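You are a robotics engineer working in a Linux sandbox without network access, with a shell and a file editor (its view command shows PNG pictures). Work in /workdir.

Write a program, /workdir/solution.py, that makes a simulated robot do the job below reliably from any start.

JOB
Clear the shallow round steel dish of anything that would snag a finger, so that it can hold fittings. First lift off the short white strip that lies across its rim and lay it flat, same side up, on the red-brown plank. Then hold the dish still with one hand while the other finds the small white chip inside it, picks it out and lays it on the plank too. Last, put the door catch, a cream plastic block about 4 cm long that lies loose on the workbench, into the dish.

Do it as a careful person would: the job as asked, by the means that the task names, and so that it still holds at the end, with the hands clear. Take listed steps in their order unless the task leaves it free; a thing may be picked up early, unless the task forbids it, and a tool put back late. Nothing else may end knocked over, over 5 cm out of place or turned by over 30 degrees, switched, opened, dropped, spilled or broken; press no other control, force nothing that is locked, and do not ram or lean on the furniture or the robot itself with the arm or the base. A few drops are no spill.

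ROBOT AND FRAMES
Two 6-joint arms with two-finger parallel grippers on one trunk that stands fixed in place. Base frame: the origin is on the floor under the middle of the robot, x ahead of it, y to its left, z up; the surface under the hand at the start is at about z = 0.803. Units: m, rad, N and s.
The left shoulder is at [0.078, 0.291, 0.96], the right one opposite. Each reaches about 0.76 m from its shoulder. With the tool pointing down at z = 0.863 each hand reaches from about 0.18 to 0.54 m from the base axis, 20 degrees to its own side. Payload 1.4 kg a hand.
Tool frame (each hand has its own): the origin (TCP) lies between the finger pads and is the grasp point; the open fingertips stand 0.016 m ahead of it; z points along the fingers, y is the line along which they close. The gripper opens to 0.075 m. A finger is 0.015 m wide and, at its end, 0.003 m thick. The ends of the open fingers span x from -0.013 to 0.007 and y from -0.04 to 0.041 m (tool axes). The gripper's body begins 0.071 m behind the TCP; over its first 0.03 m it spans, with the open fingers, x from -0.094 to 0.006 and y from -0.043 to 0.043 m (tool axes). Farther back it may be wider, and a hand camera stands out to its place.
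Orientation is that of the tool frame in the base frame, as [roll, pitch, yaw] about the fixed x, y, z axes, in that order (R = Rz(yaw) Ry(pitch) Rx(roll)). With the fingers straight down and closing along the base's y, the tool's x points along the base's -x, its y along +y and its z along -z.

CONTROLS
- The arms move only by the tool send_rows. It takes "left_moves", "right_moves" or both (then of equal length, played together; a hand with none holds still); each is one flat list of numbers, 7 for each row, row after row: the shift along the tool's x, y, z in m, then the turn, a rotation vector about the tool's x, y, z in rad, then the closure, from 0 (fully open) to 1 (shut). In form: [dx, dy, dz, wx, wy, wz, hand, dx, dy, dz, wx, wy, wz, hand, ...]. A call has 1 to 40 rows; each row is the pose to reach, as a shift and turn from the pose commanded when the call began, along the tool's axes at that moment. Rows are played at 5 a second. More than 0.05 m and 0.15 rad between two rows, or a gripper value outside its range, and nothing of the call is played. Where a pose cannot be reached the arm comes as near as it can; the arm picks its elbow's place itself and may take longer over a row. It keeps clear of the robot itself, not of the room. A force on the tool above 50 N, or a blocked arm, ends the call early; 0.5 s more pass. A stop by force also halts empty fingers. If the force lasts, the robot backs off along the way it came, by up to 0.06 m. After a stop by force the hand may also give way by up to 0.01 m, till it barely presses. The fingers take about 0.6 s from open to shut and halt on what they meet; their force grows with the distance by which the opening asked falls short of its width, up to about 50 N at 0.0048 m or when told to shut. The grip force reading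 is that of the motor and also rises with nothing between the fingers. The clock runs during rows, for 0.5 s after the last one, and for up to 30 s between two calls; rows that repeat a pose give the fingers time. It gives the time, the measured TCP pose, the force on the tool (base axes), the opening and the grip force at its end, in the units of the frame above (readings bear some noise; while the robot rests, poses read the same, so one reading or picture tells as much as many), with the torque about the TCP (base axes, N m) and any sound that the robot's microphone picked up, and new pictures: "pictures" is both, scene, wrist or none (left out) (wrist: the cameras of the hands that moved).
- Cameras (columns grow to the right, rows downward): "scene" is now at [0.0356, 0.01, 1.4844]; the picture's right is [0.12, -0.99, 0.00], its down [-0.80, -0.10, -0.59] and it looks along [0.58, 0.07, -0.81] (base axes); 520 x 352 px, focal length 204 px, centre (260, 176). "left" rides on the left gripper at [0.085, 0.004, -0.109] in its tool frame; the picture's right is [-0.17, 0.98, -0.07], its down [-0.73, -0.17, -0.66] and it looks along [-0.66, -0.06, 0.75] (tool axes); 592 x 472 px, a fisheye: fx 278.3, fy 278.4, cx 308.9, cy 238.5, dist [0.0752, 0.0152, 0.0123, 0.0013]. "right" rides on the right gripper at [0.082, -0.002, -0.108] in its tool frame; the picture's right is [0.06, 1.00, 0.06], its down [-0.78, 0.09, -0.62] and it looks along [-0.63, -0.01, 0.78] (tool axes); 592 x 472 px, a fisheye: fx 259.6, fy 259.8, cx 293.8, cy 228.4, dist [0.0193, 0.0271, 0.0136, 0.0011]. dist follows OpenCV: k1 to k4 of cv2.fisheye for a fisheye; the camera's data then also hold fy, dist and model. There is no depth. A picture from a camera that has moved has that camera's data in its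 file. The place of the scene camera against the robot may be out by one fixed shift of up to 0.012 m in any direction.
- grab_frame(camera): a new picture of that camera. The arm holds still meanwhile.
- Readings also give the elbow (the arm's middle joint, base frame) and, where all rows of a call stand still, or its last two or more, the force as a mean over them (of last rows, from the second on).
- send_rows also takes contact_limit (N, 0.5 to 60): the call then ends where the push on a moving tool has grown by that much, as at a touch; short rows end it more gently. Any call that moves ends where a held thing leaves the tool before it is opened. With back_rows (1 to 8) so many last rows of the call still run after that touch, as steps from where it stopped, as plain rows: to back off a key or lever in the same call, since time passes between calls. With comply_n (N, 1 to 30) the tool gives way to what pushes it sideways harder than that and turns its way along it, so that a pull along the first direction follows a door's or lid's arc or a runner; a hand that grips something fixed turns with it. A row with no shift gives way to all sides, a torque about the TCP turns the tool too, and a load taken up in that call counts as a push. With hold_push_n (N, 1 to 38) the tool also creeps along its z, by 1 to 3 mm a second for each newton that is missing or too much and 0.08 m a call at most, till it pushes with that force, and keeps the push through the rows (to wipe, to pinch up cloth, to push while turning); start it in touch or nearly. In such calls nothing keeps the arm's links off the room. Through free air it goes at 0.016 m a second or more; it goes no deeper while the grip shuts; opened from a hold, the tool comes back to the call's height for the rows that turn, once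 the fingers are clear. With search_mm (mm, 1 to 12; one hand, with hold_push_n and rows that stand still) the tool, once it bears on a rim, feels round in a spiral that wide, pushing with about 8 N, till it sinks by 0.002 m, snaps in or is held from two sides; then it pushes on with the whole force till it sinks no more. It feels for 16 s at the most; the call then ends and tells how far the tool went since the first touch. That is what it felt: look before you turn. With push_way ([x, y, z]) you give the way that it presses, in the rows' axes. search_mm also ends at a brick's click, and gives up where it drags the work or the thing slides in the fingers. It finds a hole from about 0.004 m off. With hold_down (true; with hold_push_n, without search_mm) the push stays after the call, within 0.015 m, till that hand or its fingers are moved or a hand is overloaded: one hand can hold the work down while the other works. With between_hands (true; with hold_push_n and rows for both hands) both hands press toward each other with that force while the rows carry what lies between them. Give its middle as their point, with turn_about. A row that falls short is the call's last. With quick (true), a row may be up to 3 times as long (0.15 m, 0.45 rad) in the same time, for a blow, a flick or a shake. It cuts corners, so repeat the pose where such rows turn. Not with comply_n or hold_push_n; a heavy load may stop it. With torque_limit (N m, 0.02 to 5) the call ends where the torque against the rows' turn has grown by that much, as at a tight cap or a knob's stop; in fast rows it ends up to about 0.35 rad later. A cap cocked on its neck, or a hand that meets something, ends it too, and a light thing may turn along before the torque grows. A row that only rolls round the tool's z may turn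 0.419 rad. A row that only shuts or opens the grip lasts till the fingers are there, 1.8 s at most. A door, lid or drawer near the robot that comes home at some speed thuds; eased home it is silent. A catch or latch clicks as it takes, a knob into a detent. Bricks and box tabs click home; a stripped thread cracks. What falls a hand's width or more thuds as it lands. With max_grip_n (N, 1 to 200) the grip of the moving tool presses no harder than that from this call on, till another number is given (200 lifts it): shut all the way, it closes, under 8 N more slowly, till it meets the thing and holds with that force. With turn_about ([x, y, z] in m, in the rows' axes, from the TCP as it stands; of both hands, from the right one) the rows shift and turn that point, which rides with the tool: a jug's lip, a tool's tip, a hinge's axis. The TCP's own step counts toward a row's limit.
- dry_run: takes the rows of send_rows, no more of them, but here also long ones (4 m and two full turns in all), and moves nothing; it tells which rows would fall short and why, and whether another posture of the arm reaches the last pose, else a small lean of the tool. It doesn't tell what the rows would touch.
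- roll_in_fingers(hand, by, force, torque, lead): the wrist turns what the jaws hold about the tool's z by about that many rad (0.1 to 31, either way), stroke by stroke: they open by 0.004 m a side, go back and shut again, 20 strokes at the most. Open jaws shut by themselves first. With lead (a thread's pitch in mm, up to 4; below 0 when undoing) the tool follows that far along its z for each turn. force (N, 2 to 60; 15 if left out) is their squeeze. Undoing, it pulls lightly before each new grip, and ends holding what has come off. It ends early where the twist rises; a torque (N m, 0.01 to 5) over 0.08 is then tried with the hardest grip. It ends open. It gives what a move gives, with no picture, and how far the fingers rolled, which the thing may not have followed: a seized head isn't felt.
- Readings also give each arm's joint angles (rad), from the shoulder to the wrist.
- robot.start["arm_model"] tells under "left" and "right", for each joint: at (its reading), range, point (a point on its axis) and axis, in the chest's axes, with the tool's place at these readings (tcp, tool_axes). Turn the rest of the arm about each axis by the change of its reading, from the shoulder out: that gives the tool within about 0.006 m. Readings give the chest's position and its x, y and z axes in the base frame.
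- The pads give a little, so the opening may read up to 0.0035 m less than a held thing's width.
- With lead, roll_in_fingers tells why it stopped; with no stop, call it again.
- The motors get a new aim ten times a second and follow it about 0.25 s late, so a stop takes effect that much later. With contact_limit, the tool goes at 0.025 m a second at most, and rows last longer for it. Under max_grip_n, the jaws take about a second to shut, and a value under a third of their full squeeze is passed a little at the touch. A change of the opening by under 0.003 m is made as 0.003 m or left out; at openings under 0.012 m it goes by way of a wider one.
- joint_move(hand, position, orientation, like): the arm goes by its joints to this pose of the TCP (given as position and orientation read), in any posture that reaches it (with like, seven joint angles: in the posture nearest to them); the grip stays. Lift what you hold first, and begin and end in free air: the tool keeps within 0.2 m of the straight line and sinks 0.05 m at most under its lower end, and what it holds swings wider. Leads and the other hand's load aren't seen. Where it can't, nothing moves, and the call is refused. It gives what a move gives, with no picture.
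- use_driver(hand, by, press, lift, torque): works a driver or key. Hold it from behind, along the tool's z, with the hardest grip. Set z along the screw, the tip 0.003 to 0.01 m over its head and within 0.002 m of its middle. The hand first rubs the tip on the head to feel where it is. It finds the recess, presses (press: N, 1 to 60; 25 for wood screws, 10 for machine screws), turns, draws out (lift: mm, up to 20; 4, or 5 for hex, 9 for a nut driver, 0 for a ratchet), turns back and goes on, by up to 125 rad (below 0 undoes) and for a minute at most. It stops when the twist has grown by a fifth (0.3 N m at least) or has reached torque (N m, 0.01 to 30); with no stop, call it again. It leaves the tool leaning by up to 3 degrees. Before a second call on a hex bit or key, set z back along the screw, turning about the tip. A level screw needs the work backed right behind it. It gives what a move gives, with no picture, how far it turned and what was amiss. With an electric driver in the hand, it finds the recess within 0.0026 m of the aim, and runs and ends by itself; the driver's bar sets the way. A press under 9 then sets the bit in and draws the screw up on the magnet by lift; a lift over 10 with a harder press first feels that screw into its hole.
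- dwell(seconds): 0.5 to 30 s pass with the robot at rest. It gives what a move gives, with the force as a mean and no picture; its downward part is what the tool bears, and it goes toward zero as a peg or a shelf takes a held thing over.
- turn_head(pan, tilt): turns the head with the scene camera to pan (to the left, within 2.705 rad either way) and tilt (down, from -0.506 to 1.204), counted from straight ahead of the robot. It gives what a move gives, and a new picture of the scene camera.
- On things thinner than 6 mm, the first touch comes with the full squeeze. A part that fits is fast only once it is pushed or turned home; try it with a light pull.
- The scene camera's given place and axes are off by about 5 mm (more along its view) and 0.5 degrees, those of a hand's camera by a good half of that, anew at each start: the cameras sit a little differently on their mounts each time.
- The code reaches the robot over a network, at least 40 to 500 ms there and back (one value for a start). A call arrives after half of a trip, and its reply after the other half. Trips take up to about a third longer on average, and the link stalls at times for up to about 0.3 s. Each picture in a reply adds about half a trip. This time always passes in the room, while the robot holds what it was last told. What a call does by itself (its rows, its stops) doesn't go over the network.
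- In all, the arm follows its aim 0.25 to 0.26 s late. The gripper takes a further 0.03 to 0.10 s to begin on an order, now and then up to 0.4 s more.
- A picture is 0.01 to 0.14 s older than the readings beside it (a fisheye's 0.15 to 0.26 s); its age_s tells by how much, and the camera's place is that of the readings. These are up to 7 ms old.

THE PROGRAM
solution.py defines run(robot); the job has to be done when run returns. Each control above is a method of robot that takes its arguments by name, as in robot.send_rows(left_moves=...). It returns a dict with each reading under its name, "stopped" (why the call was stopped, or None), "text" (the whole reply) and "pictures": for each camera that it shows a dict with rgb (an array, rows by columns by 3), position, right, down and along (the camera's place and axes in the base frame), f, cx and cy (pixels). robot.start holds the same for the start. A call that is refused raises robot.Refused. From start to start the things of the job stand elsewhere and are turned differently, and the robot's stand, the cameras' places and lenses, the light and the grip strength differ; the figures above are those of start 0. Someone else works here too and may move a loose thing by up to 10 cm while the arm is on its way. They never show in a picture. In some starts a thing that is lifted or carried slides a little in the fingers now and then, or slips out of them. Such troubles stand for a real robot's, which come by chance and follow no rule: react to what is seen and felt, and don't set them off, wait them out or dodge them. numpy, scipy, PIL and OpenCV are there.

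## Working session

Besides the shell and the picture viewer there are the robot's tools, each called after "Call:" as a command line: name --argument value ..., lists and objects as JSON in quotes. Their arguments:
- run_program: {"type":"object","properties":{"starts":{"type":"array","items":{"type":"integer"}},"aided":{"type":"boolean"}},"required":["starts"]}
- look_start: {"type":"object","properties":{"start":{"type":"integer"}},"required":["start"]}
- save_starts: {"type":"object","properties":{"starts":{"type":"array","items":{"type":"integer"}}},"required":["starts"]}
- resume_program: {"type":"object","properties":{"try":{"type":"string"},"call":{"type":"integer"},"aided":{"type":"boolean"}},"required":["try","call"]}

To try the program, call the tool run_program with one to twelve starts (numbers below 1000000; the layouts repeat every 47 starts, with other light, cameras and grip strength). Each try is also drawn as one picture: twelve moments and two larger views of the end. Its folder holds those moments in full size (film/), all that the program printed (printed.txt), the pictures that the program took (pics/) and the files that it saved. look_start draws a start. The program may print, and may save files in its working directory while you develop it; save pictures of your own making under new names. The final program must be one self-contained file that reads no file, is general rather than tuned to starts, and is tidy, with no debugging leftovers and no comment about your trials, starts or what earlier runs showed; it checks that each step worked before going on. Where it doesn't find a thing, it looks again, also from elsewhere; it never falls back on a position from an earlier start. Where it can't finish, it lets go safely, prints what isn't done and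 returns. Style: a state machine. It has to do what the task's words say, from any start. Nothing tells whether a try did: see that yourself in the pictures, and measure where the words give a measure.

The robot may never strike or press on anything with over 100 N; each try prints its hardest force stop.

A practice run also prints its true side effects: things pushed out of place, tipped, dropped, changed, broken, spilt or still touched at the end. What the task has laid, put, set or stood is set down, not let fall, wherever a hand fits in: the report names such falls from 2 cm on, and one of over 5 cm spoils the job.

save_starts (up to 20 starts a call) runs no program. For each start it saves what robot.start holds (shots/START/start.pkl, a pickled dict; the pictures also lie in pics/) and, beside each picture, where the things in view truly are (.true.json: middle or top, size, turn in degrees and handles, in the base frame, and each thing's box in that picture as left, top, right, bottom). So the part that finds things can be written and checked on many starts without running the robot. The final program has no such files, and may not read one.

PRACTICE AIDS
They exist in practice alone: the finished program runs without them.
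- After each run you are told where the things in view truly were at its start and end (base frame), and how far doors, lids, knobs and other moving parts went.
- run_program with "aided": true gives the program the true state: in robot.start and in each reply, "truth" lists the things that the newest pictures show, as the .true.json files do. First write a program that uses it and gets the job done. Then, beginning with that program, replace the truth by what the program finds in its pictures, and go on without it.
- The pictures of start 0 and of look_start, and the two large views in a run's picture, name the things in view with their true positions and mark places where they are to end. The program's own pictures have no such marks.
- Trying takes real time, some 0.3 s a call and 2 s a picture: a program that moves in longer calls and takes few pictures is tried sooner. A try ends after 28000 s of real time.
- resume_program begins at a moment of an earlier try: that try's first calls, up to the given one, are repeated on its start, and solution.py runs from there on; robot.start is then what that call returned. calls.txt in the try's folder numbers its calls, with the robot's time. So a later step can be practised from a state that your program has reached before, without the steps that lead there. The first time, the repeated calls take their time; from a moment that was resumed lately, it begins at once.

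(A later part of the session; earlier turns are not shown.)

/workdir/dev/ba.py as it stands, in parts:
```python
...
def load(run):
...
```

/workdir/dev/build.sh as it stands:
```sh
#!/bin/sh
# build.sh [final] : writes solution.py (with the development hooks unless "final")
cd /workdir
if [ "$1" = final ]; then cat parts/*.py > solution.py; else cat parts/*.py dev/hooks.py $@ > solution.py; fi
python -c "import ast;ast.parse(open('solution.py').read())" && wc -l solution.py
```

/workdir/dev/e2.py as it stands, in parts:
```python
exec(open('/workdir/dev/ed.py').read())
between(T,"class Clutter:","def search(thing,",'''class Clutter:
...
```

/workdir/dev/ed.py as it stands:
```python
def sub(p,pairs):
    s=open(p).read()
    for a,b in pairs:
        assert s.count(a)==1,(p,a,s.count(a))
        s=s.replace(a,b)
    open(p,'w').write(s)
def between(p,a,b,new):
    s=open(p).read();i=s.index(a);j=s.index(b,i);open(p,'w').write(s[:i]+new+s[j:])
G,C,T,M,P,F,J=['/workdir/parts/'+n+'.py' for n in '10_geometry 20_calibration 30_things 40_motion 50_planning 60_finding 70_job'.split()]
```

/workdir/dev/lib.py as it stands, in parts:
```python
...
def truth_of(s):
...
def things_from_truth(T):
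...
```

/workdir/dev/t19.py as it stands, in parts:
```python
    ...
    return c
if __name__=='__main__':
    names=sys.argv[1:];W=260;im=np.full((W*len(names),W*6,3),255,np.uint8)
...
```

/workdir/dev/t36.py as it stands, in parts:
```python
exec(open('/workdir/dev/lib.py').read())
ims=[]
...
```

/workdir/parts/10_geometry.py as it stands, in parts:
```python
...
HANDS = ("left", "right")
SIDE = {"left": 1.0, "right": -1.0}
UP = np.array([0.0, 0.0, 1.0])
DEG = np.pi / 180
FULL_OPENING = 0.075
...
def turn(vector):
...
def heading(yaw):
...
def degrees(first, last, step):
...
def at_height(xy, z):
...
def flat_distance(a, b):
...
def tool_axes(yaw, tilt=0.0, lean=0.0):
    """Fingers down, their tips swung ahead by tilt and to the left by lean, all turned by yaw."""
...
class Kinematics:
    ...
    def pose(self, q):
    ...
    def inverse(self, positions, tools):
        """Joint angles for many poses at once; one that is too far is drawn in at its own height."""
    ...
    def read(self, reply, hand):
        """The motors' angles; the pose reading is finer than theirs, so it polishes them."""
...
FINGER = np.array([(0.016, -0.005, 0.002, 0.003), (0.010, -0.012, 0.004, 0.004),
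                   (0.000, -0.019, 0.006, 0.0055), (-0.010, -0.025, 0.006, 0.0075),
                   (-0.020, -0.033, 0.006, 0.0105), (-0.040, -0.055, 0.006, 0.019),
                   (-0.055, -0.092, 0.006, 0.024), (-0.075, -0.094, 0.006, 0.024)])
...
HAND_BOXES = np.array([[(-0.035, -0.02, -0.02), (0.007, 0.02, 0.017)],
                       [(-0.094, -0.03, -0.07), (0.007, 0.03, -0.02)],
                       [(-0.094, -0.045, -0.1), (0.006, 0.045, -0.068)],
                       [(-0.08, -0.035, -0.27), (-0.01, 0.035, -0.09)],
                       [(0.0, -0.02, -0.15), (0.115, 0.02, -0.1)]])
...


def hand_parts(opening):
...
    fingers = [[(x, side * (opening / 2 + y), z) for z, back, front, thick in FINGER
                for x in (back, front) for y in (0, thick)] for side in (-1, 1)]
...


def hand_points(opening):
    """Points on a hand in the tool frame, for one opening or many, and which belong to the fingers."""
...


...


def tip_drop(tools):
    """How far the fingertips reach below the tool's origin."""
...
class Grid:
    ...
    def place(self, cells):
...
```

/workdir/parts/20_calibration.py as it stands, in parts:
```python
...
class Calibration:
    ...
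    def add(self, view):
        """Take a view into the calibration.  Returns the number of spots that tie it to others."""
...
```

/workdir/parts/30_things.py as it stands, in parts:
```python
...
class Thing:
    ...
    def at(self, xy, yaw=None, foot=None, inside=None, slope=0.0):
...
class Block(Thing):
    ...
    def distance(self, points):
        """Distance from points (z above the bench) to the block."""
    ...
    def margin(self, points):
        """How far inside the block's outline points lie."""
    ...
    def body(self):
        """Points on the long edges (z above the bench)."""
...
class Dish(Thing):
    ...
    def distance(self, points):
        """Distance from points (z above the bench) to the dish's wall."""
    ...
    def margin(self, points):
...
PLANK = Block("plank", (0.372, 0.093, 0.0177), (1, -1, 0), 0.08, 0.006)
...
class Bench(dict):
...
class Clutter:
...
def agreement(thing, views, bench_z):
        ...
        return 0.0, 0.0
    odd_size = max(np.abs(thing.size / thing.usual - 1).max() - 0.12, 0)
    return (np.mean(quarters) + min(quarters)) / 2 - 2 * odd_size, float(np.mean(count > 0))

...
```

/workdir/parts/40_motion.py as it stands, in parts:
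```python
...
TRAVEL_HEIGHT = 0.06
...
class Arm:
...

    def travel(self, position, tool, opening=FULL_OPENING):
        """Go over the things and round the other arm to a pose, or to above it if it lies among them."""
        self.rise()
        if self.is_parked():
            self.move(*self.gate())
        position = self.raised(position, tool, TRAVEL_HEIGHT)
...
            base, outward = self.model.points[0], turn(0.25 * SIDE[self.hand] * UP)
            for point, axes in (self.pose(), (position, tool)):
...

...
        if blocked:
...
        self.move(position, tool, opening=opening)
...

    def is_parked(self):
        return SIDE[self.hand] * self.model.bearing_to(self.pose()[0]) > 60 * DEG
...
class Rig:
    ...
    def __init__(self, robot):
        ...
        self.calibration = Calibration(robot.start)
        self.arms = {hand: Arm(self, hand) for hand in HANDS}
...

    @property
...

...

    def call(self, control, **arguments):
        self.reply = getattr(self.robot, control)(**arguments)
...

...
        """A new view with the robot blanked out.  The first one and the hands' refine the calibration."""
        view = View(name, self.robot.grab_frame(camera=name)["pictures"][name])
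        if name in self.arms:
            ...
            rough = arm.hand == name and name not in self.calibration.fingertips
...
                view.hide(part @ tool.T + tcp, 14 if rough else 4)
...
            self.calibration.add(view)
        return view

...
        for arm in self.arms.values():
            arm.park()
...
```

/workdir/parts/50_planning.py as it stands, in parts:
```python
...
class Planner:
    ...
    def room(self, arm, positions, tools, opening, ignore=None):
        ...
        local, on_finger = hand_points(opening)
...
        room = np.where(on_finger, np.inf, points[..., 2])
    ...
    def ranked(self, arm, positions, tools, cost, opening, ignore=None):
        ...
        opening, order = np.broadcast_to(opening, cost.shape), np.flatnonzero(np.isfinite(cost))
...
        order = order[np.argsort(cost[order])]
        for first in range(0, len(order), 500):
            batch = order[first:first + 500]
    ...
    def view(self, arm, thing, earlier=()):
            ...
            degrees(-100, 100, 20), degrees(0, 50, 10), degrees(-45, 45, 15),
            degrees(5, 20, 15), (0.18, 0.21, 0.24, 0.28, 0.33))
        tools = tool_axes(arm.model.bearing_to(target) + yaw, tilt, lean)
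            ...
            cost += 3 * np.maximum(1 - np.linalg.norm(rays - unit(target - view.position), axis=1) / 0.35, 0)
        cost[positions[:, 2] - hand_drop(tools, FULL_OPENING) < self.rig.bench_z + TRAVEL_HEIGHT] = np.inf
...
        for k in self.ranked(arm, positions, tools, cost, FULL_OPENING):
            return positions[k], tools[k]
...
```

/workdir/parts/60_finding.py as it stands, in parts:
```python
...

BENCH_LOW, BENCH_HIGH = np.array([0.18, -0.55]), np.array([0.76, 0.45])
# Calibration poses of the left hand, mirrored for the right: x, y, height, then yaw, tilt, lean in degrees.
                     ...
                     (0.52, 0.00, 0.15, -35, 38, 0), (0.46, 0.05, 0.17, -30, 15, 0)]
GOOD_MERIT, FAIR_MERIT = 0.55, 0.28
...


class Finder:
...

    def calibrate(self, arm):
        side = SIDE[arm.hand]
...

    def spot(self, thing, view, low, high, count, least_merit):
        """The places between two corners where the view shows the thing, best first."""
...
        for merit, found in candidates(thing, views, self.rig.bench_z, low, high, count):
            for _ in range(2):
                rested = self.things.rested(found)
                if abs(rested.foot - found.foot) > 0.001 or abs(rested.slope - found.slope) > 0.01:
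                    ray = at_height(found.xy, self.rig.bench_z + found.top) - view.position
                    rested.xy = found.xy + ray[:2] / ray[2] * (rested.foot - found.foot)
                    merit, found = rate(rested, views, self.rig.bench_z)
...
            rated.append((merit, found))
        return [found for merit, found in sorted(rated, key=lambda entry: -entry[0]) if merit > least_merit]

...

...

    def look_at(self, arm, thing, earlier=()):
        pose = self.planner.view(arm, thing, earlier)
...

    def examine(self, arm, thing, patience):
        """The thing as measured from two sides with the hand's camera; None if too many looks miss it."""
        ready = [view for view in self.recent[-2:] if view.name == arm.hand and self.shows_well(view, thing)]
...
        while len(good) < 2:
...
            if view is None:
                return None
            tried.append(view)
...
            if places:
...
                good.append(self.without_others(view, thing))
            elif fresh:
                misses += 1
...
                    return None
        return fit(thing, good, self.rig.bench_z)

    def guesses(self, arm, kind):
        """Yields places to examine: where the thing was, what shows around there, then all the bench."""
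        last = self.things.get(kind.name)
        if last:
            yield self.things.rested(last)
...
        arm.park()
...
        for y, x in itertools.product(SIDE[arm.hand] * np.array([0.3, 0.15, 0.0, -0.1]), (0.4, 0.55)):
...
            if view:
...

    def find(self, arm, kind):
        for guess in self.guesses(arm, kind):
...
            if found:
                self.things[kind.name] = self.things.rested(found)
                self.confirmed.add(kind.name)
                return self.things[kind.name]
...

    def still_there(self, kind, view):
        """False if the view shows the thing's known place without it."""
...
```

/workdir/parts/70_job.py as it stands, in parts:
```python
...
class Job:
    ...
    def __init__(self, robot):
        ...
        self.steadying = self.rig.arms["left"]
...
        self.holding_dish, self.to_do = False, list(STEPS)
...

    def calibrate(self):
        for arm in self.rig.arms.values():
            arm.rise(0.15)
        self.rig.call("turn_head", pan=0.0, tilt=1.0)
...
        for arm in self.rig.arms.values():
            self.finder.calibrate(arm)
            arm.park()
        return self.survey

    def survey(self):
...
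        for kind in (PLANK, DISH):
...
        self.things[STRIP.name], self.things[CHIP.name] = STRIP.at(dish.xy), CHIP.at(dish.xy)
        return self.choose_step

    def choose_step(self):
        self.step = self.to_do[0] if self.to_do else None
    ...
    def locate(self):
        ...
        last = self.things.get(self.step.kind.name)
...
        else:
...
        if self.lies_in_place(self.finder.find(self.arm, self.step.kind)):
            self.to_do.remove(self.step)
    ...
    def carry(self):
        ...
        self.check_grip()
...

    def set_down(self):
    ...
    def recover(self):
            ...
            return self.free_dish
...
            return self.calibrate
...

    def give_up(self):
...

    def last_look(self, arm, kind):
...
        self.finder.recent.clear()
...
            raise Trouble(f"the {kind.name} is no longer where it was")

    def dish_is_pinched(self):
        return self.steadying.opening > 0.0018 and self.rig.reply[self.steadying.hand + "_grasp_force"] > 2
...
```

View /workdir/view/c.png

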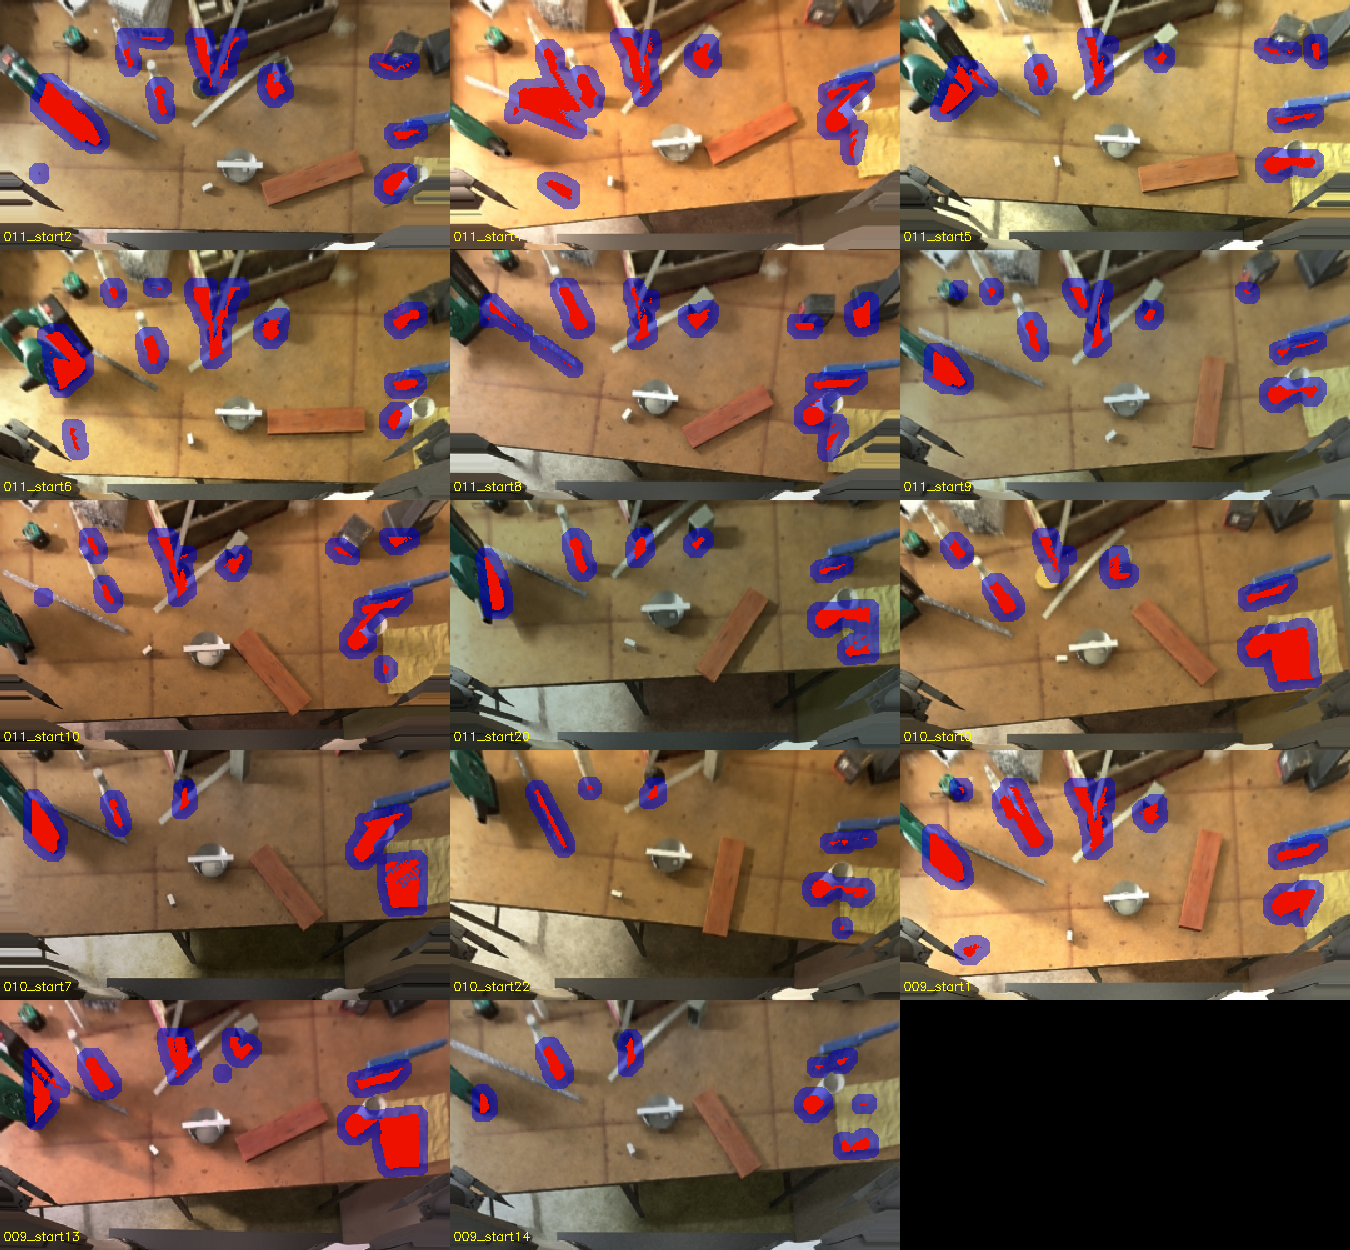

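```bash
cd /workdir && grep -n "class Clutter" parts/30_things.py && cat > dev/e3.py <<'EOF'
exec(open('/workdir/dev/ed.py').read())
sub(G,[("""                       [(0.0, -0.02, -0.15), (0.115, 0.02, -0.1)]])
""","""                       [(0.0, -0.02, -0.15), (0.115, 0.02, -0.1)]])
BOX_CORNERS = np.array([list(itertools.product(*box.T)) for box in HAND_BOXES])
""")])
between(G,"def hand_parts(","def hand_points(",'''def hand_parts(opening):
    """Corner points (tool frame) of the convex parts of a hand: fingers, body, wrist, camera."""
    fingers = [[(x, side * (opening / 2 + y), z) for z, back, front, thick in FINGER
                for x in (back, front) for y in (0, thick)] for side in (-1, 1)]
    return [*np.array(fingers), *BOX_CORNERS[2:]]


''')
sub(G,[("def tip_drop(tools):",'''def posed(points, positions, tools):
    """Points of the tool frame in each of many poses."""
    return positions[:, None] + points @ tools.transpose(0, 2, 1)


def tip_drop(tools):''')])
between(M,"    def travel(self","    def is_parked",'''    def travel(self, position, tool, opening=FULL_OPENING):
        """Go over the things and round the other arm to a pose, or to above it if it lies among them."""
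        self.rise()
        if self.is_parked():
            self.move(*self.gate())
        position = self.raised(position, tool, TRAVEL_HEIGHT)
        passed = posed(hand_points(FULL_OPENING)[0], *self.way_to(position, tool, 0.03))
        if self.rig.other(self).distance(passed).min() < 0.012:
            base, outward = self.model.points[0], turn(0.25 * SIDE[self.hand] * UP)
            for point, axes in (self.pose(), (position, tool)):
                self.cross(base + outward @ (point - base), outward @ axes, opening)
        if self.cross(position, tool, opening):
            self.move(position, tool, 0.015)

    def cross(self, position, tool, opening):
        """Go to a pose or, where tall clutter is in the way, to high above it.  Returns True in that case."""
        blocked = self.rig.clutter_gap(*self.way_to(position, tool, 0.03)).min() < 0.015
        if blocked:
            self.rise(Clutter.HEIGHT + 0.02)
            position = self.raised(position, tool, Clutter.HEIGHT + 0.02)
        self.move(position, tool, opening=opening)
        return blocked

''')
sub(M,[("""        self.arms = {hand: Arm(self, hand) for hand in HANDS}
""","""        self.arms = {hand: Arm(self, hand) for hand in HANDS}
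        self.clutter = None
"""),
("    def call(self, control",'''    def clutter_gap(self, positions, tools):
        """A hand's distance to the tall clutter, in each pose."""
        if self.clutter is None:
            return np.full(len(positions), np.inf)
        return self.clutter.distance(posed(np.vstack(BOX_CORNERS), positions - self.bench_z * UP, tools)).min(1)

    def call(self, control'''),
("def picture(self, name, calibrate=True):\n",'def picture(self, name):\n        """A new view with the robot blanked out.  The first one and the hands\' refine the calibration."""\n'),
("            for part in hand_parts(arm.opening):\n","            for part in hand_parts(arm.opening)[:-1 if arm.hand == name else None]:\n"),
("        if calibrate:\n","        if name in self.arms or not self.calibration.views:\n"),
("""            self.calibration.add(view)
        return view
""",'''            self.calibration.add(view)
        return view

    def overview(self):
        """A view of the whole bench, with both arms out of the way."""
        for arm in self.arms.values():
            arm.park()
        return self.picture("scene")
''')])
sub(P,[("points = positions[:, None] + local @ tools.transpose(0, 2, 1) - self.rig.bench_z * UP","points = posed(local, positions - self.rig.bench_z * UP, tools)"),
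("""        order = order[np.argsort(cost[order])]
""","""        cost[order] += (np.maximum(0.045 - self.rig.clutter_gap(positions[order], tools[order]), 0) / 0.01) ** 2
        order = order[np.argsort(cost[order])]
"""),
("(0.18, 0.21, 0.24, 0.28))","(0.18, 0.21, 0.24, 0.28, 0.33))"),
("""< self.rig.bench_z + TRAVEL_HEIGHT] = np.inf
""","""< self.rig.bench_z + TRAVEL_HEIGHT] = np.inf
        cost[self.rig.clutter_gap(positions, tools) < 0.02] = np.inf
""")])
sub(F,[("np.array([0.22, -0.52]), np.array([0.76, 0.42])","np.array([0.18, -0.55]), np.array([0.76, 0.45])"),
("GOOD_MERIT, FAIR_MERIT = 0.55, 0.28\n","GOOD_MERIT, FAIR_MERIT = 0.55, 0.28\nSTRAY = 0.14\n")])
between(F,"    def spot(self","    def look_at",'''    def spot(self, thing, view, low, high, count, least_merit):
        """The places between two corners where the view shows the thing, best first."""
        views, clutter, rated = [self.without_others(view, thing)], self.rig.clutter, []
        for merit, found in candidates(thing, views, self.rig.bench_z, low, high, count):
            for _ in range(2):
                rested = self.things.rested(found)
                if abs(rested.foot - found.foot) > 0.001 or abs(rested.slope - found.slope) > 0.01:
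                    ray = at_height(found.xy, self.rig.bench_z + found.top) - view.position
                    rested.xy = found.xy + ray[:2] / ray[2] * (rested.foot - found.foot)
                    merit, found = rate(rested, views, self.rig.bench_z)
            if clutter and clutter.covers(at_height(found.xy, found.top)):
                merit -= 0.4
            rated.append((merit, found))
        return [found for merit, found in sorted(rated, key=lambda entry: -entry[0]) if merit > least_merit]

    def spot_around(self, thing, view, xy, reach, least_merit=GOOD_MERIT):
        return self.spot(thing, view, xy - reach, xy + reach, 3, least_merit)

    def spot_anywhere(self, thing, view, least_merit):
        return self.spot(thing, view, BENCH_LOW, BENCH_HIGH, 6, least_merit)

''')
between(F,"    def examine(self","    def still_there",'''    def examine(self, arm, thing, patience):
        """The thing as measured from two sides with the hand's camera; None if too many looks miss it."""
        ready = [view for view in self.recent[-2:] if view.name == arm.hand and self.shows_well(view, thing)]
        tried, good, misses = [], [], 0
        while len(good) < 2:
            fresh = not ready
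            view = self.look_at(arm, thing, tried) if fresh else ready.pop()
            if view is None:
                return None
            tried.append(view)
            places = self.spot_around(thing, view, thing.xy, 0.01 if good else 0.04)
            if places:
                thing = places[0]
                good.append(self.without_others(view, thing))
            elif fresh:
                misses += 1
                if misses > patience + len(good):
                    return None
        return fit(thing, good, self.rig.bench_z)

    def guesses(self, arm, kind):
        """Yields places to examine: where the thing was, what shows around there, then all the bench."""
        last = self.things.get(kind.name)
        if last:
            yield self.things.rested(last)
            if self.recent:
                yield from self.spot_around(kind, self.recent[-1], last.xy, STRAY, FAIR_MERIT)
        arm.park()
        yield from self.spot_anywhere(kind, self.rig.picture("scene"), FAIR_MERIT)
        for y, x in itertools.product(SIDE[arm.hand] * np.array([0.3, 0.15, 0.0, -0.1]), (0.4, 0.55)):
            view = self.look_at(arm, PLANK.at((x, y)))
            if view:
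                yield from self.spot_around(kind, view, np.array([x, y]), STRAY)

    def find(self, arm, kind):
        for guess in self.guesses(arm, kind):
            found = self.examine(arm, guess, patience=2 if guess.inside else 1)
            if found:
                self.things[kind.name] = self.things.rested(found)
                self.confirmed.add(kind.name)
                return self.things[kind.name]
        raise Trouble(f"the {kind.name} was not found")

    def has_moved(self, arm, support):
        """Whether a new picture shows the dish or the plank in another place, which is then noted.

        The plank's ends lie outside what a hand's camera sees well, so the scene camera watches it.
        """
        view, last = self.rig.picture("scene" if support is PLANK else arm.hand), self.things[support.name]
        places = [] if self.still_there(support, view) else self.spot_around(last, view, last.xy, STRAY)
        if places:
            self.things[support.name] = places[0]
        return bool(places)

''')
sub(J,[("self.scene = self.step = self.grasp = self.goal = None","self.step = self.grasp = self.goal = self.doubted = None")])
between(J,"    def calibrate(self","    def choose_step",'''    def calibrate(self):
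        for arm in self.rig.arms.values():
            arm.rise(0.15)
        self.rig.call("turn_head", pan=0.0, tilt=1.0)
        self.rig.overview()
        for arm in self.rig.arms.values():
            self.finder.calibrate(arm)
            arm.park()
        return self.survey

    def survey(self):
        view = self.rig.overview()
        for kind in (PLANK, DISH):
            places = self.finder.spot_anywhere(kind, view, GOOD_MERIT)
            self.things[kind.name] = places[0] if places else self.finder.find(self.rig.arms["right"], kind)
        plank, dish = self.things[PLANK.name], self.things[DISH.name]
        plank.usual = plank.size
        self.rig.clutter = Clutter(view, self.rig.bench_z, (plank, dish))
        self.things[STRIP.name], self.things[CHIP.name] = STRIP.at(dish.xy), CHIP.at(dish.xy)
        return self.choose_step

''')
sub(J,[("""        over_plank = last is not None and self.things[PLANK.name].margin(last.xy) > 0
        self.finder.find(self.arm, PLANK if over_plank else DISH)
""","""        if last and self.things[PLANK.name].margin(last.xy) > 0:
            self.finder.has_moved(self.arm, PLANK)
        else:
            self.finder.find(self.arm, DISH)
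"""),
("""        if self.finder.still_there(self.step.support, self.rig.picture(arm.hand)):
            return self.set_down
        for moved in self.finder.from_above(self.step.support)[:1]:
            self.things[moved.name] = moved
        return self.carry
""","""        self.things[carried.name] = self.goal.at(self.goal.xy, foot=CARRY_HEIGHT)
        return self.carry if self.finder.has_moved(arm, self.step.support) else self.set_down
"""),
("""        for arm in self.rig.arms.values():
            arm.park()
        view = self.rig.picture("scene", calibrate=False)
""","""        view = self.rig.overview()
"""),
("""        if self.scene is None:
            return self.calibrate
        return self.choose_step if CHIP.name in self.things else self.survey
""","""        if len(self.rig.calibration.fingertips) < len(HANDS):
            return self.calibrate
        return self.choose_step if self.rig.clutter else self.survey
""")])
between(J,"    def last_look(self","    def dish_is_pinched",'''    def last_look(self, arm, kind):
        """Stop if the thing seems gone, unless it seemed so before and was then found in the same place."""
        self.finder.recent.clear()
        thing, doubted = self.things[kind.name], self.doubted
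        self.doubted = None if self.finder.still_there(kind, self.rig.picture(arm.hand)) else thing
        if self.doubted and not (doubted and flat_distance(doubted.xy, thing.xy) < 0.004):
            raise Trouble(f"the {kind.name} is no longer where it was")

''')
EOF
python dev/e3.py && dev/build.sh; grep -h "FOUND \(door\|chip\|strip\)" runs/01[01]*/dev.txt runs/009*/dev.txt | sed 's/.*FOUND \([a-z]*\).*size \[\(.*\)\] foot.*/\1 \2/' | sort | awk '{printf "%s %s %s; ", $1,$2,$3}'; echo; grep -h -A1 "== survey" runs/01[01]*/dev.txt | grep cand | cut -c1-70; grep -h "cand \[[6-8]\] dish" runs/01[01]*/dev.txt | cut -c1-70; cat dev/plan_test.py
```

```text
148:class Clutter:
1798 solution.py
chip 17.8 17.8; chip 17.8 17.9; chip 17.8 18.; chip 17.9 17.9; chip 17.9 17.9; chip 17.9 17.9; chip 17.9 18.; chip 18. 18.1; chip 18.1 18.1; chip 18.1 18.1; chip 18.1 18.1; chip 18.1 18.1; chip 18.1 18.1; chip 18.1 18.1; chip 18.1 18.1; chip 18.1 18.1; chip 18.1 18.2; chip 18.2 18.1; chip 18.2 18.1; chip 18.2 18.1; chip 18.2 18.2; chip 18.2 18.2; chip 18.2 18.2; chip 18.2 18.2; chip 18.2 18.2; chip 18.2 18.2; chip 18.2 18.2; chip 18.2 18.2; chip 18.2 18.2; chip 18.2 18.2; chip 18.2 18.2; chip 18.2 18.2; chip 18.2 18.2; chip 18.2 18.3; chip 18.3 18.3; door 32.2 18.7; door 32.3 18.7; door 32.3 18.7; door 32.4 18.8; door 32.5 18.7; door 32.5 18.8; door 32.5 18.8; door 32.5 18.8; door 32.5 19.; door 37.9 18.8; door 37.9 19.; door 38.3 18.8; door 38.4 18.6; door 38.5 18.5; door 38.7 18.2; door 38.7 18.9; door 39.1 18.7; door 39.3 18.9; door 39.4 18.; door 39.6 18.6; door 39.9 19.; door 40. 19.2; door 40.1 18.9; door 40.2 19.2; door 40.4 19.4; door 40.7 19.2; door 41.1 18.7; door 41.3 19.1; door 41.8 18.9; door 42. 18.9; door 42.3 19.1; door 42.4 19.6; door 42.7 19.6; door 42.9 18.9; strip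 170.4 20.2; strip 170.8 20.1; strip 171.1 19.8; strip 171.4 20.; strip 171.4 20.2; strip 171.5 20.3; strip 171.5 20.4; strip 171.7 20.2; strip 171.8 19.9; strip 172. 19.9; strip 172.1 19.8; strip 172.1 20.; strip 173. 20.1; strip 173.3 20.4; strip 173.4 20.1; strip 173.5 20.4; strip 174.4 20.2; strip 175.9 20.; strip 176. 20.1; strip 176. 20.4; strip 176.1 20.4; strip 181.5 20.7; strip 182.1 20.7; strip 182.5 20.6; strip 182.5 20.6; strip 182.7 20.6; strip 182.7 20.6; strip 182.8 20.5; strip 182.9 20.5; strip 182.9 20.5; strip 182.9 20.6; strip 182.9 20.6; strip 182.9 20.6; strip 183. 20.6; strip 183. 20.6; strip 183. 20.6; strip 183.1 20.6; strip 183.2 20.8; strip 184.6 20.6; strip 185.4 20.8; 
      cand [7] plank 1.00 [ 521. -200.] 44 f0 | 0.38 [ 507. -208.] 44 
      cand [7] plank 1.00 [ 546. -225.] 146 f0 | 0.30 [ 216. -291.] 90
      cand [6] plank 1.00 [ 537. -198.] 168 f0 | 0.27 [ 485. -187.] 16
      cand [6] plank 0.90 [ 538. -240.] 37 f0 | 0.23 [ 524. -412.] 137
      cand [6] plank 0.98 [ 404. -187.] 41 f0 | 0.28 [742.  70.] 178 f
      cand [6] plank 0.98 [ 380. -342.] 109 f0 | 0.37 [ 374. -323.] 10
      cand [7] plank 1.00 [ 546. -224.] 147 f0 | 0.30 [ 217. -291.] 91
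      cand [6] plank 0.99 [ 549. -296.] 117 f0 | 0.27 [ 518. -239.] 11
      cand [8] plank 0.97 [ 405. -252.] 99 f0 | 0.24 [749.  32.] 128 f
      cand [6] plank 1.00 [ 406. -355.] 92 f0 | 0.31 [ 410. -469.] 92 
      cand [6] plank 1.00 [ 425. -206.] 118 f0 | 0.30 [ 354. -318.] 17
      cand [6] plank 1.00 [ 476. -326.] 172 f0 | 0.31 [ 355. -314.] 17
      cand [7] dish 0.83 [486. 115.] 0 f0 | 0.18 [ 518. -496.] 0 f0 | 
      cand [7] dish 0.81 [629.  32.] -0 f0 | 0.15 [292. 191.] -0 f0 | 
      cand [6] dish 0.87 [645.  21.] 0 f0 | 0.16 [340. 239.] 0 f0 | 0.
      cand [6] dish 0.82 [626.  51.] 0 f0 | 0.17 [289. 240.] 0 f0 | 0.
      cand [6] dish 0.87 [479.  66.] 0 f0 | 0.20 [745. 197.] 0 f0 | 0.
      cand [6] dish 0.86 [416. -56.] 0 f0 | 0.24 [682.  67.] 0 f0 | 0.
      cand [7] dish 0.81 [630.  32.] 0 f0 | 0.15 [659. 391.] -0 f0 | 0
      cand [6] dish 0.83 [500.  -9.] 0 f0 | 0.14 [516. 364.] -0 f0 | 0
      cand [8] dish 0.87 [510.  26.] -0 f0 | 0.13 [589. 382.] -0 f0 | 
      cand [6] dish 0.86 [422. -54.] -0 f0 | 0.44 [733.  -1.] 0 f0 | 0
      cand [6] dish 0.87 [485.  72.] 0 f0 | 0.27 [763. 151.] -0 f0 | 0
      cand [6] dish 0.82 [476.  -8.] -0 f0 | 0.19 [734. 138.] 0 f0 | 0
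from lib import *
class Fake:
    def __init__(s,st): s.start=st
def put(arm,p,R): q=arm.model.inverse(np.array(p)[None],R[None])[0];arm.joints=q-arm.error(q)
def desc(g,th):
    if g is None: return 'NONE'.ljust(34)
    a=tool_angles(g.tool)/DEG
    return 'y%4.0f t%3.0f l%3.0f sk%3.0f off%3.0f w%2.0f r%4.1f'%(*a,(g.thing.yaw-th.yaw)/DEG,1000*flat_distance(g.position+g.tool[:,2]*.014,th.xy),g.width*1000,1000*min(.099,P.room(g.arm,g.position[None],g.tool[None],g.opening,th.name)[0]))
def both(arm,th,level):
    g=P.grasp(arm,th)
    return (g,(0,0,P.setting_down(g)),(g.opening-g.width)*1000) if g else (None,None,-1)
for s in (map(int,sys.argv[1:]) if sys.argv[1:] else range(34)):
    st=pickle.load(open(f'/workdir/shots/{s}/start.pkl','rb'));T=truth_of(s)
    z,things=things_from_truth(T);things=Bench(things)
    if 'chip' not in things:
        d=things['dish'];things['chip']=CHIP.at(d.xy-0.024*heading(d.yaw)[:2],d.yaw,.004,d)
    if len(things)<5: print(s,'missing',list(things));continue
    rig=Rig(Fake(st));rig.calibration.values[0]=z;P=Planner(rig,things);L,R=rig.arms['left'],rig.arms['right']
    put(L,(.18,.5,1.),tool_axes(50*DEG));put(R,(.18,-.5,1.),tool_axes(-50*DEG))
    t=time.time();o='%2d %s '%(s,things['dish'].xy)
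    th=things['strip'];g,d,n=both(R,th,th.foot-.003);o+='S '+desc(g,th)+' n%d'%n
    if d: things['strip']=d[2]
    else: del things['strip']
    h=P.hold(L);o+=' |H '+(str(np.round(tool_angles(h[1])/DEG)) if h else 'NONE')
    if h: put(L,*h)
    th=things['chip'];v=P.view(R,th);o+=' V%3.0f'%(np.degrees(np.arccos(unit(v[0]+v[1]@rig.calibration.mount('right')[0]-at_height(th.xy,z))[2])) if v else -1)
    g,d,n=both(R,th,th.foot);o+=' |C '+desc(g,th)+' n%d'%n
    if d: things['chip']=d[2]
    th=things['door catch'];g,d,n=both(L,th,th.foot+.004);o+=' |K '+desc(g,th)+' n%d'%n
    print(o,'%.1fs'%(time.time()-t))
```

```bash
cd /workdir && python - <<'EOF'
exec(open('/workdir/dev/ed.py').read())
s=open(T).read()
if "- 0.12, 0)" in s:
    sub(T,[(".max() - 0.12, 0)",".max() - 0.11, 0)"),("/ 2 - 2 * odd_size","/ 2 - 6 * odd_size")])
EOF
cat > dev/cover.py <<'EOF'
# coverage of the planner: cover.py catch|chip|strip start...
exec(open('/workdir/dev/lib.py').read())
class Fake:
    def __init__(s,st): s.start=st
def put(arm,p,R): q=arm.model.inverse(np.array(p)[None],R[None])[0];arm.joints=arm.motors_for(q,arm.ways)
def setup(s):
    st=pickle.load(open(f'/workdir/shots/{s}/start.pkl','rb'));T=truth_of(s)
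    z,things=things_from_truth(T);things=Bench(things);d=things['dish']
    if 'chip' not in things: things['chip']=CHIP.at(d.xy-0.024*heading(d.yaw)[:2],d.yaw,.004,d)
    rig=Rig(Fake(st));rig.calibration.values[0]=z;P=Planner(rig,things);L,R=rig.arms['left'],rig.arms['right']
    put(L,(.17,.5,1.),tool_axes(55*DEG));put(R,(.17,-.5,1.),tool_axes(-55*DEG))
    return rig,P,things,L,R
if __name__=='__main__':
  what=sys.argv[1];rng=np.random.default_rng(1)
  for s in map(int,sys.argv[2:]):
    rig,P,things,L,R=setup(s);d=things['dish'];pl=things['plank'];t0=time.time();bad=[];N=0
    strip0=things['strip'];things['strip']=strip0.at(pl.xy,pl.yaw,pl.top)
    if what=='catch':
        things['chip']=CHIP.at(pl.xy+.12*heading(pl.yaw)[:2],0,pl.top);c0=things['door catch']
        for a in degrees(0,315,45):
          for yaw in rng.uniform(0,np.pi,2):
            th=c0.at(c0.xy+.1*heading(a)[:2],yaw)
            if d.margin(th.body()).max()>-.005: continue
            things[th.name]=th;N+=1;g=P.grasp(L,th);v=P.view(L,th)
            if not g or not v: bad.append((np.round(th.xy*1000).astype(int).tolist(),int(yaw/DEG),'g' if g else 'any' if next(P.grasps(L,th),None) else 'none','v' if v else 'NOVIEW'))
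    if what=='chip':
        put(L,*P.hold(L))
        for r in (.015,.032):
          for a in degrees(0,315,45):
            yaw=rng.uniform(0,np.pi/2);th=CHIP.at(d.xy+r*heading(a)[:2],yaw,.004,d)
            things[th.name]=th;N+=1;g=P.grasp(R,th);v=P.view(R,th)
            if not g or not v: bad.append((r,int(a/DEG),int(yaw/DEG),'g' if g else 'any' if next(P.grasps(R,th),None) else 'none','v' if v else 'NOVIEW'))
    print(s,d.xy,'%d/%d bad %.0fs'%(len(bad),N,time.time()-t0),bad,flush=True)
EOF
(timeout 550 python dev/cover.py catch 0 2 6 7 20 22 10 13 > /tmp/c1.txt 2>&1 &) ; timeout 550 python dev/cover.py chip 0 2 4 13 7 22; cat /tmp/c1.txt
```

```text
0 [0.49 0.12] 3/16 bad 4s [(0.032, 90, 67, 'none', 'v'), (0.032, 135, 48, 'none', 'v'), (0.032, 315, 40, 'none', 'v')]
2 [ 0.42 -0.06] 1/16 bad 8s [(0.032, 90, 48, 'none', 'v')]
4 [ 0.51 -0.01] 1/16 bad 4s [(0.032, 90, 53, 'none', 'v')]
13 [0.56 0.08] 4/16 bad 4s [(0.032, 0, 76, 'none', 'v'), (0.032, 45, 77, 'none', 'v'), (0.032, 90, 78, 'none', 'v'), (0.032, 135, 42, 'none', 'v')]
7 [0.62 0.06] 7/16 bad 4s [(0.015, 45, 25, 'none', 'v'), (0.015, 90, 19, 'none', 'v'), (0.032, 0, 80, 'none', 'v'), (0.032, 45, 38, 'none', 'v'), (0.032, 90, 53, 'none', 'v'), (0.032, 135, 2, 'none', 'v'), (0.032, 270, 74, 'none', 'v')]
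22 [0.64 0.02] 8/16 bad 4s [(0.015, 90, 69, 'none', 'v'), (0.015, 135, 19, 'none', 'v'), (0.015, 180, 74, 'none', 'v'), (0.032, 45, 28, 'none', 'v'), (0.032, 90, 62, 'none', 'v'), (0.032, 135, 16, 'none', 'v'), (0.032, 180, 35, 'none', 'v'), (0.032, 315, 37, 'none', 'v')]
0 [0.49 0.12] 0/12 bad 2s []
2 [ 0.42 -0.06] 0/12 bad 2s []
6 [ 0.43 -0.05] 0/16 bad 2s []
7 [0.62 0.06] 0/16 bad 3s []
20 [0.63 0.04] 0/14 bad 3s []
22 [0.64 0.02] 0/16 bad 3s []
10 [0.48 0.06] 0/16 bad 2s []
13 [0.56 0.08] 0/16 bad 2s []
```

```bash
cd /workdir
dev/build.sh
```

```text
1798 solution.py
```

Call:
run_program --starts '[2,5,6,11,12,15,16,17]' --aided true

```text
start 2: the program ran to its end; ended at 396 s after 143 calls; force stops 0; side effects: none; picture: runs/012_start2/film.png
truly, at the start (base frame, m): short trim strip middle [0.422, -0.057, 0.84], turned 89.0 degrees; hardwood plank middle [0.387, -0.343, 0.811], turned -71.0 degrees; steel parts dish middle [0.423, -0.057, 0.819], turned 89.0 degrees; plastic chip middle [0.422, -0.08, 0.807], turned 89.0 degrees; door catch middle [0.349, 0.066, 0.812], turned 28.0 degrees; bottle cap middle [0.665, 0.229, 0.945], turned -77.0 degrees; refill bottle middle [0.665, 0.229, 0.876], turned -77.0 degrees; cordless blower middle [0.576, 0.556, 0.901], turned 140.0 degrees
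truly, at the end (base frame, m): short trim strip middle [0.383, -0.332, 0.823], turned 104.0 degrees; hardwood plank middle [0.387, -0.343, 0.811], turned -71.0 degrees; steel parts dish middle [0.425, -0.056, 0.819], turned 91.0 degrees; plastic chip middle [0.339, -0.202, 0.822], turned 64.0 degrees; door catch middle [0.426, -0.058, 0.816], turned 41.0 degrees; screw tub middle [0.362, -0.673, 0.844], turned 45.0 degrees; cordless blower middle [0.576, 0.556, 0.901], turned 140.0 degrees
truly, parts that move: spray button slides from 0 (shut) to 4 (open) mm: -0 at the start, -0 to -0 on the way, -0 at the end; hinge arm turns from 0 (shut) to 100 (open) degrees: -0 at the start, -0 to -0 on the way, -0 at the end
Done: the strip and the chip lie on the plank, the door catch in the dish.

start 5: the program ran to its end; ended at 516 s after 219 calls; force stops 0; side effects: none; picture: runs/012_start5/film.png
truly, at the start (base frame, m): short trim strip middle [0.511, 0.03, 0.847], turned 86.0 degrees; hardwood plank middle [0.404, -0.246, 0.818], turned 100.0 degrees; steel parts dish middle [0.511, 0.03, 0.826], turned 86.0 degrees; plastic chip middle [0.509, 0.007, 0.814], turned 86.0 degrees; door catch middle [0.441, 0.264, 0.82], turned -73.0 degrees; screw tub middle [0.435, -0.598, 0.852], turned 38.0 degrees; refill bottle middle [0.736, 0.307, 0.883], turned -174.0 degrees; bottle cap middle [0.736, 0.307, 0.953], turned -174.0 degrees
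truly, at the end (base frame, m): short trim strip middle [0.4, -0.238, 0.829], turned 100.0 degrees; hardwood plank middle [0.404, -0.246, 0.818], turned 100.0 degrees; steel parts dish middle [0.515, 0.029, 0.826], turned 90.0 degrees; plastic chip middle [0.384, -0.106, 0.827], turned 70.0 degrees; door catch middle [0.509, 0.026, 0.824], turned -110.0 degrees; screw tub middle [0.435, -0.598, 0.852], turned 38.0 degrees; yellow duster middle [0.393, -0.793, 0.81], its own corners [[0.527, -0.929, 0.81], [0.53, -0.669, 0.81], [0.267, -0.662, 0.81], [0.264, -0.922, 0.81]], 100% lying open
truly, parts that move: battery release button slides from 0 (shut) to 4 (open) mm: -0 at the start, -0 to -0 on the way, -0 at the end
take: the dish is no longer held
hold_dish: the dish's wall is not in the fingers
hold_dish: stopped in row 3 (left hand): the held thing left the tool; the commanded pose is now the measured one
Done: the strip and the chip lie on the plank, the door catch in the dish.

start 6: the program ran to its end; ended at 347 s after 144 calls; force stops 0; side effects: none; picture: runs/012_start6/film.png
truly, at the start (base frame, m): short trim strip middle [0.433, -0.053, 0.843], turned 88.0 degrees; hardwood plank middle [0.417, -0.356, 0.814], turned 92.0 degrees; steel parts dish middle [0.433, -0.053, 0.823], turned 88.0 degrees; plastic chip middle [0.432, -0.076, 0.811], turned 88.0 degrees; door catch middle [0.343, 0.132, 0.817], turned 100.0 degrees; bottle cap middle [0.662, 0.263, 0.949], turned -67.0 degrees; refill bottle middle [0.662, 0.263, 0.879], turned -67.0 degrees; battery release button middle [0.666, 0.537, 0.966], slid to -0.0 (shut 0.0, open 0.004); blower trigger middle [0.59, 0.637, 0.964], slid to -0.0 (shut 0.0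, open 0.007); large battery pack middle [0.671, 0.53, 0.908], turned 37.0 degrees
truly, at the end (base frame, m): short trim strip middle [0.415, -0.332, 0.826], turned 92.0 degrees; hardwood plank middle [0.417, -0.356, 0.814], turned 92.0 degrees; steel parts dish middle [0.437, -0.055, 0.823], turned 90.0 degrees; plastic chip middle [0.412, -0.203, 0.825], turned 77.0 degrees; door catch middle [0.436, -0.057, 0.821], turned 70.0 degrees; screw tub middle [0.42, -0.694, 0.848], turned 38.0 degrees; blower trigger middle [0.59, 0.637, 0.964], slid to -0.0 (shut 0.0, open 0.007)
truly, parts that move: battery release button slides from 0 (shut) to 4 (open) mm: -0 at the start, -0 to -0 on the way, -0 at the end; blower trigger slides from 0 (shut) to 7 (open) mm: -0 at the start, -0 to -0 on the way, -0 at the end; charge gauge key slides from 0 (shut) to 2 (open) mm: -0 at the start, -0 to -0 on the way, -0 at the end
Done: the strip and the chip lie on the plank, the door catch in the dish.

start 11: the program ran to its end; ended at 399 s after 158 calls; force stops 0; side effects: none; picture: runs/012_start11/film.png
truly, at the start (base frame, m): short trim strip middle [0.494, 0.044, 0.829], turned 92.0 degrees; hardwood plank middle [0.463, -0.256, 0.799], turned -119.0 degrees; steel parts dish middle [0.494, 0.044, 0.808], turned 92.0 degrees; door catch middle [0.346, 0.148, 0.801], turned -122.0 degrees
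truly, at the end (base frame, m): short trim strip middle [0.466, -0.245, 0.811], turned 63.0 degrees; hardwood plank middle [0.463, -0.256, 0.799], turned -119.0 degrees; steel parts dish middle [0.494, 0.045, 0.808], turned 91.0 degrees; plastic chip middle [0.527, -0.133, 0.81], turned 62.0 degrees; door catch middle [0.494, 0.042, 0.804], turned -119.0 degrees; screw tub middle [0.522, -0.556, 0.833], turned 122.0 degrees
take: the strip is no longer where it was
Done: the strip and the chip lie on the plank, the door catch in the dish.

start 12: the program ran to its end; ended at 421 s after 161 calls; force stops 0; side effects: none; picture: runs/012_start12/film.png
truly, at the start (base frame, m): short trim strip middle [0.485, -0.064, 0.844], turned 84.0 degrees; hardwood plank middle [0.386, -0.267, 0.814], turned 179.0 degrees; steel parts dish middle [0.485, -0.064, 0.823], turned 84.0 degrees; plastic chip middle [0.483, -0.087, 0.81], turned 84.0 degrees; door catch middle [0.52, 0.18, 0.817], turned -41.0 degrees; bottle cap middle [0.724, 0.205, 0.949], turned -80.0 degrees
truly, at the end (base frame, m): short trim strip middle [0.383, -0.265, 0.825], turned 0.0 degrees; hardwood plank middle [0.384, -0.262, 0.814], turned 179.0 degrees; steel parts dish middle [0.49, -0.063, 0.823], turned 87.0 degrees; plastic chip middle [0.524, -0.268, 0.824], turned 60.0 degrees; door catch middle [0.482, -0.055, 0.821], turned -120.0 degrees; screw tub middle [0.395, -0.666, 0.848], turned 72.0 degrees
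truly, parts that move: blower trigger slides from 0 (shut) to 7 (open) mm: -0 at the start, -0 to -0 on the way, -0 at the end
Done: the strip and the chip lie on the plank, the door catch in the dish.

start 15: the program ran to its end; ended at 368 s after 149 calls; force stops 0; side effects: none; picture: runs/012_start15/film.png
truly, at the start (base frame, m): short trim strip middle [0.483, -0.011, 0.841], turned 89.0 degrees; hardwood plank middle [0.368, -0.315, 0.811], turned 52.0 degrees; steel parts dish middle [0.483, -0.011, 0.82], turned 89.0 degrees; plastic chip middle [0.483, -0.035, 0.808], turned 89.0 degrees; door catch middle [0.355, 0.157, 0.814], turned -180.0 degrees; bottle cap middle [0.702, 0.382, 0.946], turned -63.0 degrees; refill bottle middle [0.702, 0.382, 0.877], turned -63.0 degrees
truly, at the end (base frame, m): short trim strip middle [0.371, -0.31, 0.822], turned 52.0 degrees; hardwood plank middle [0.368, -0.315, 0.811], turned 52.0 degrees; steel parts dish middle [0.486, -0.011, 0.82], turned 91.0 degrees; plastic chip middle [0.453, -0.206, 0.821], turned 53.0 degrees; door catch middle [0.484, -0.012, 0.818], turned -139.0 degrees; screw tub middle [0.425, -0.647, 0.845], turned 43.0 degrees
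Done: the strip and the chip lie on the plank, the door catch in the dish.

start 16: the program ran to its end; ended at 410 s after 152 calls; force stops 0; side effects: none; picture: runs/012_start16/film.png
truly, at the start (base frame, m): short trim strip middle [0.475, -0.014, 0.841], turned 84.0 degrees; hardwood plank middle [0.468, -0.335, 0.81], turned -68.0 degrees; steel parts dish middle [0.475, -0.014, 0.819], turned 84.0 degrees; plastic chip middle [0.472, -0.039, 0.806], turned 84.0 degrees; door catch middle [0.426, 0.172, 0.811], turned -19.0 degrees
truly, at the end (base frame, m): short trim strip middle [0.462, -0.323, 0.821], turned 106.0 degrees; hardwood plank middle [0.467, -0.334, 0.81], turned -68.0 degrees; steel parts dish middle [0.484, -0.013, 0.819], turned 90.0 degrees; plastic chip middle [0.412, -0.202, 0.82], turned 81.0 degrees; door catch middle [0.481, -0.014, 0.815], turned 30.0 degrees; screw tub middle [0.346, -0.638, 0.844], turned 134.0 degrees; yellow duster middle [0.324, -0.831, 0.802], its own corners [[0.452, -0.973, 0.802], [0.466, -0.713, 0.802], [0.203, -0.696, 0.802], [0.19, -0.956, 0.802]], 100% lying open
Done: the strip and the chip lie on the plank, the door catch in the dish.

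start 17: the program ran to its end; ended at 395 s after 163 calls; force stops 0; side effects: none; picture: runs/012_start17/film.png
truly, at the start (base frame, m): short trim strip middle [0.576, 0.076, 0.841], turned 87.0 degrees; hardwood plank middle [0.467, -0.209, 0.812], turned -89.0 degrees; steel parts dish middle [0.576, 0.076, 0.82], turned 87.0 degrees; plastic chip middle [0.575, 0.052, 0.808], turned 87.0 degrees; door catch middle [0.48, 0.23, 0.814], turned -157.0 degrees; screw tub middle [0.463, -0.548, 0.845], turned 90.0 degrees
truly, at the end (base frame, m): short trim strip middle [0.465, -0.205, 0.823], turned 94.0 degrees; hardwood plank middle [0.467, -0.209, 0.812], turned -89.0 degrees; steel parts dish middle [0.579, 0.074, 0.82], turned 89.0 degrees; plastic chip middle [0.471, -0.074, 0.822], turned 120.0 degrees; door catch middle [0.568, 0.082, 0.818], turned -120.0 degrees; screw tub middle [0.463, -0.548, 0.845], turned 90.0 degrees; yellow duster middle [0.468, -0.748, 0.803], its own corners [[0.603, -0.883, 0.804], [0.603, -0.622, 0.804], [0.34, -0.619, 0.804], [0.34, -0.879, 0.804]], 100% lying open
Done: the strip and the chip lie on the plank, the door catch in the dish.
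```

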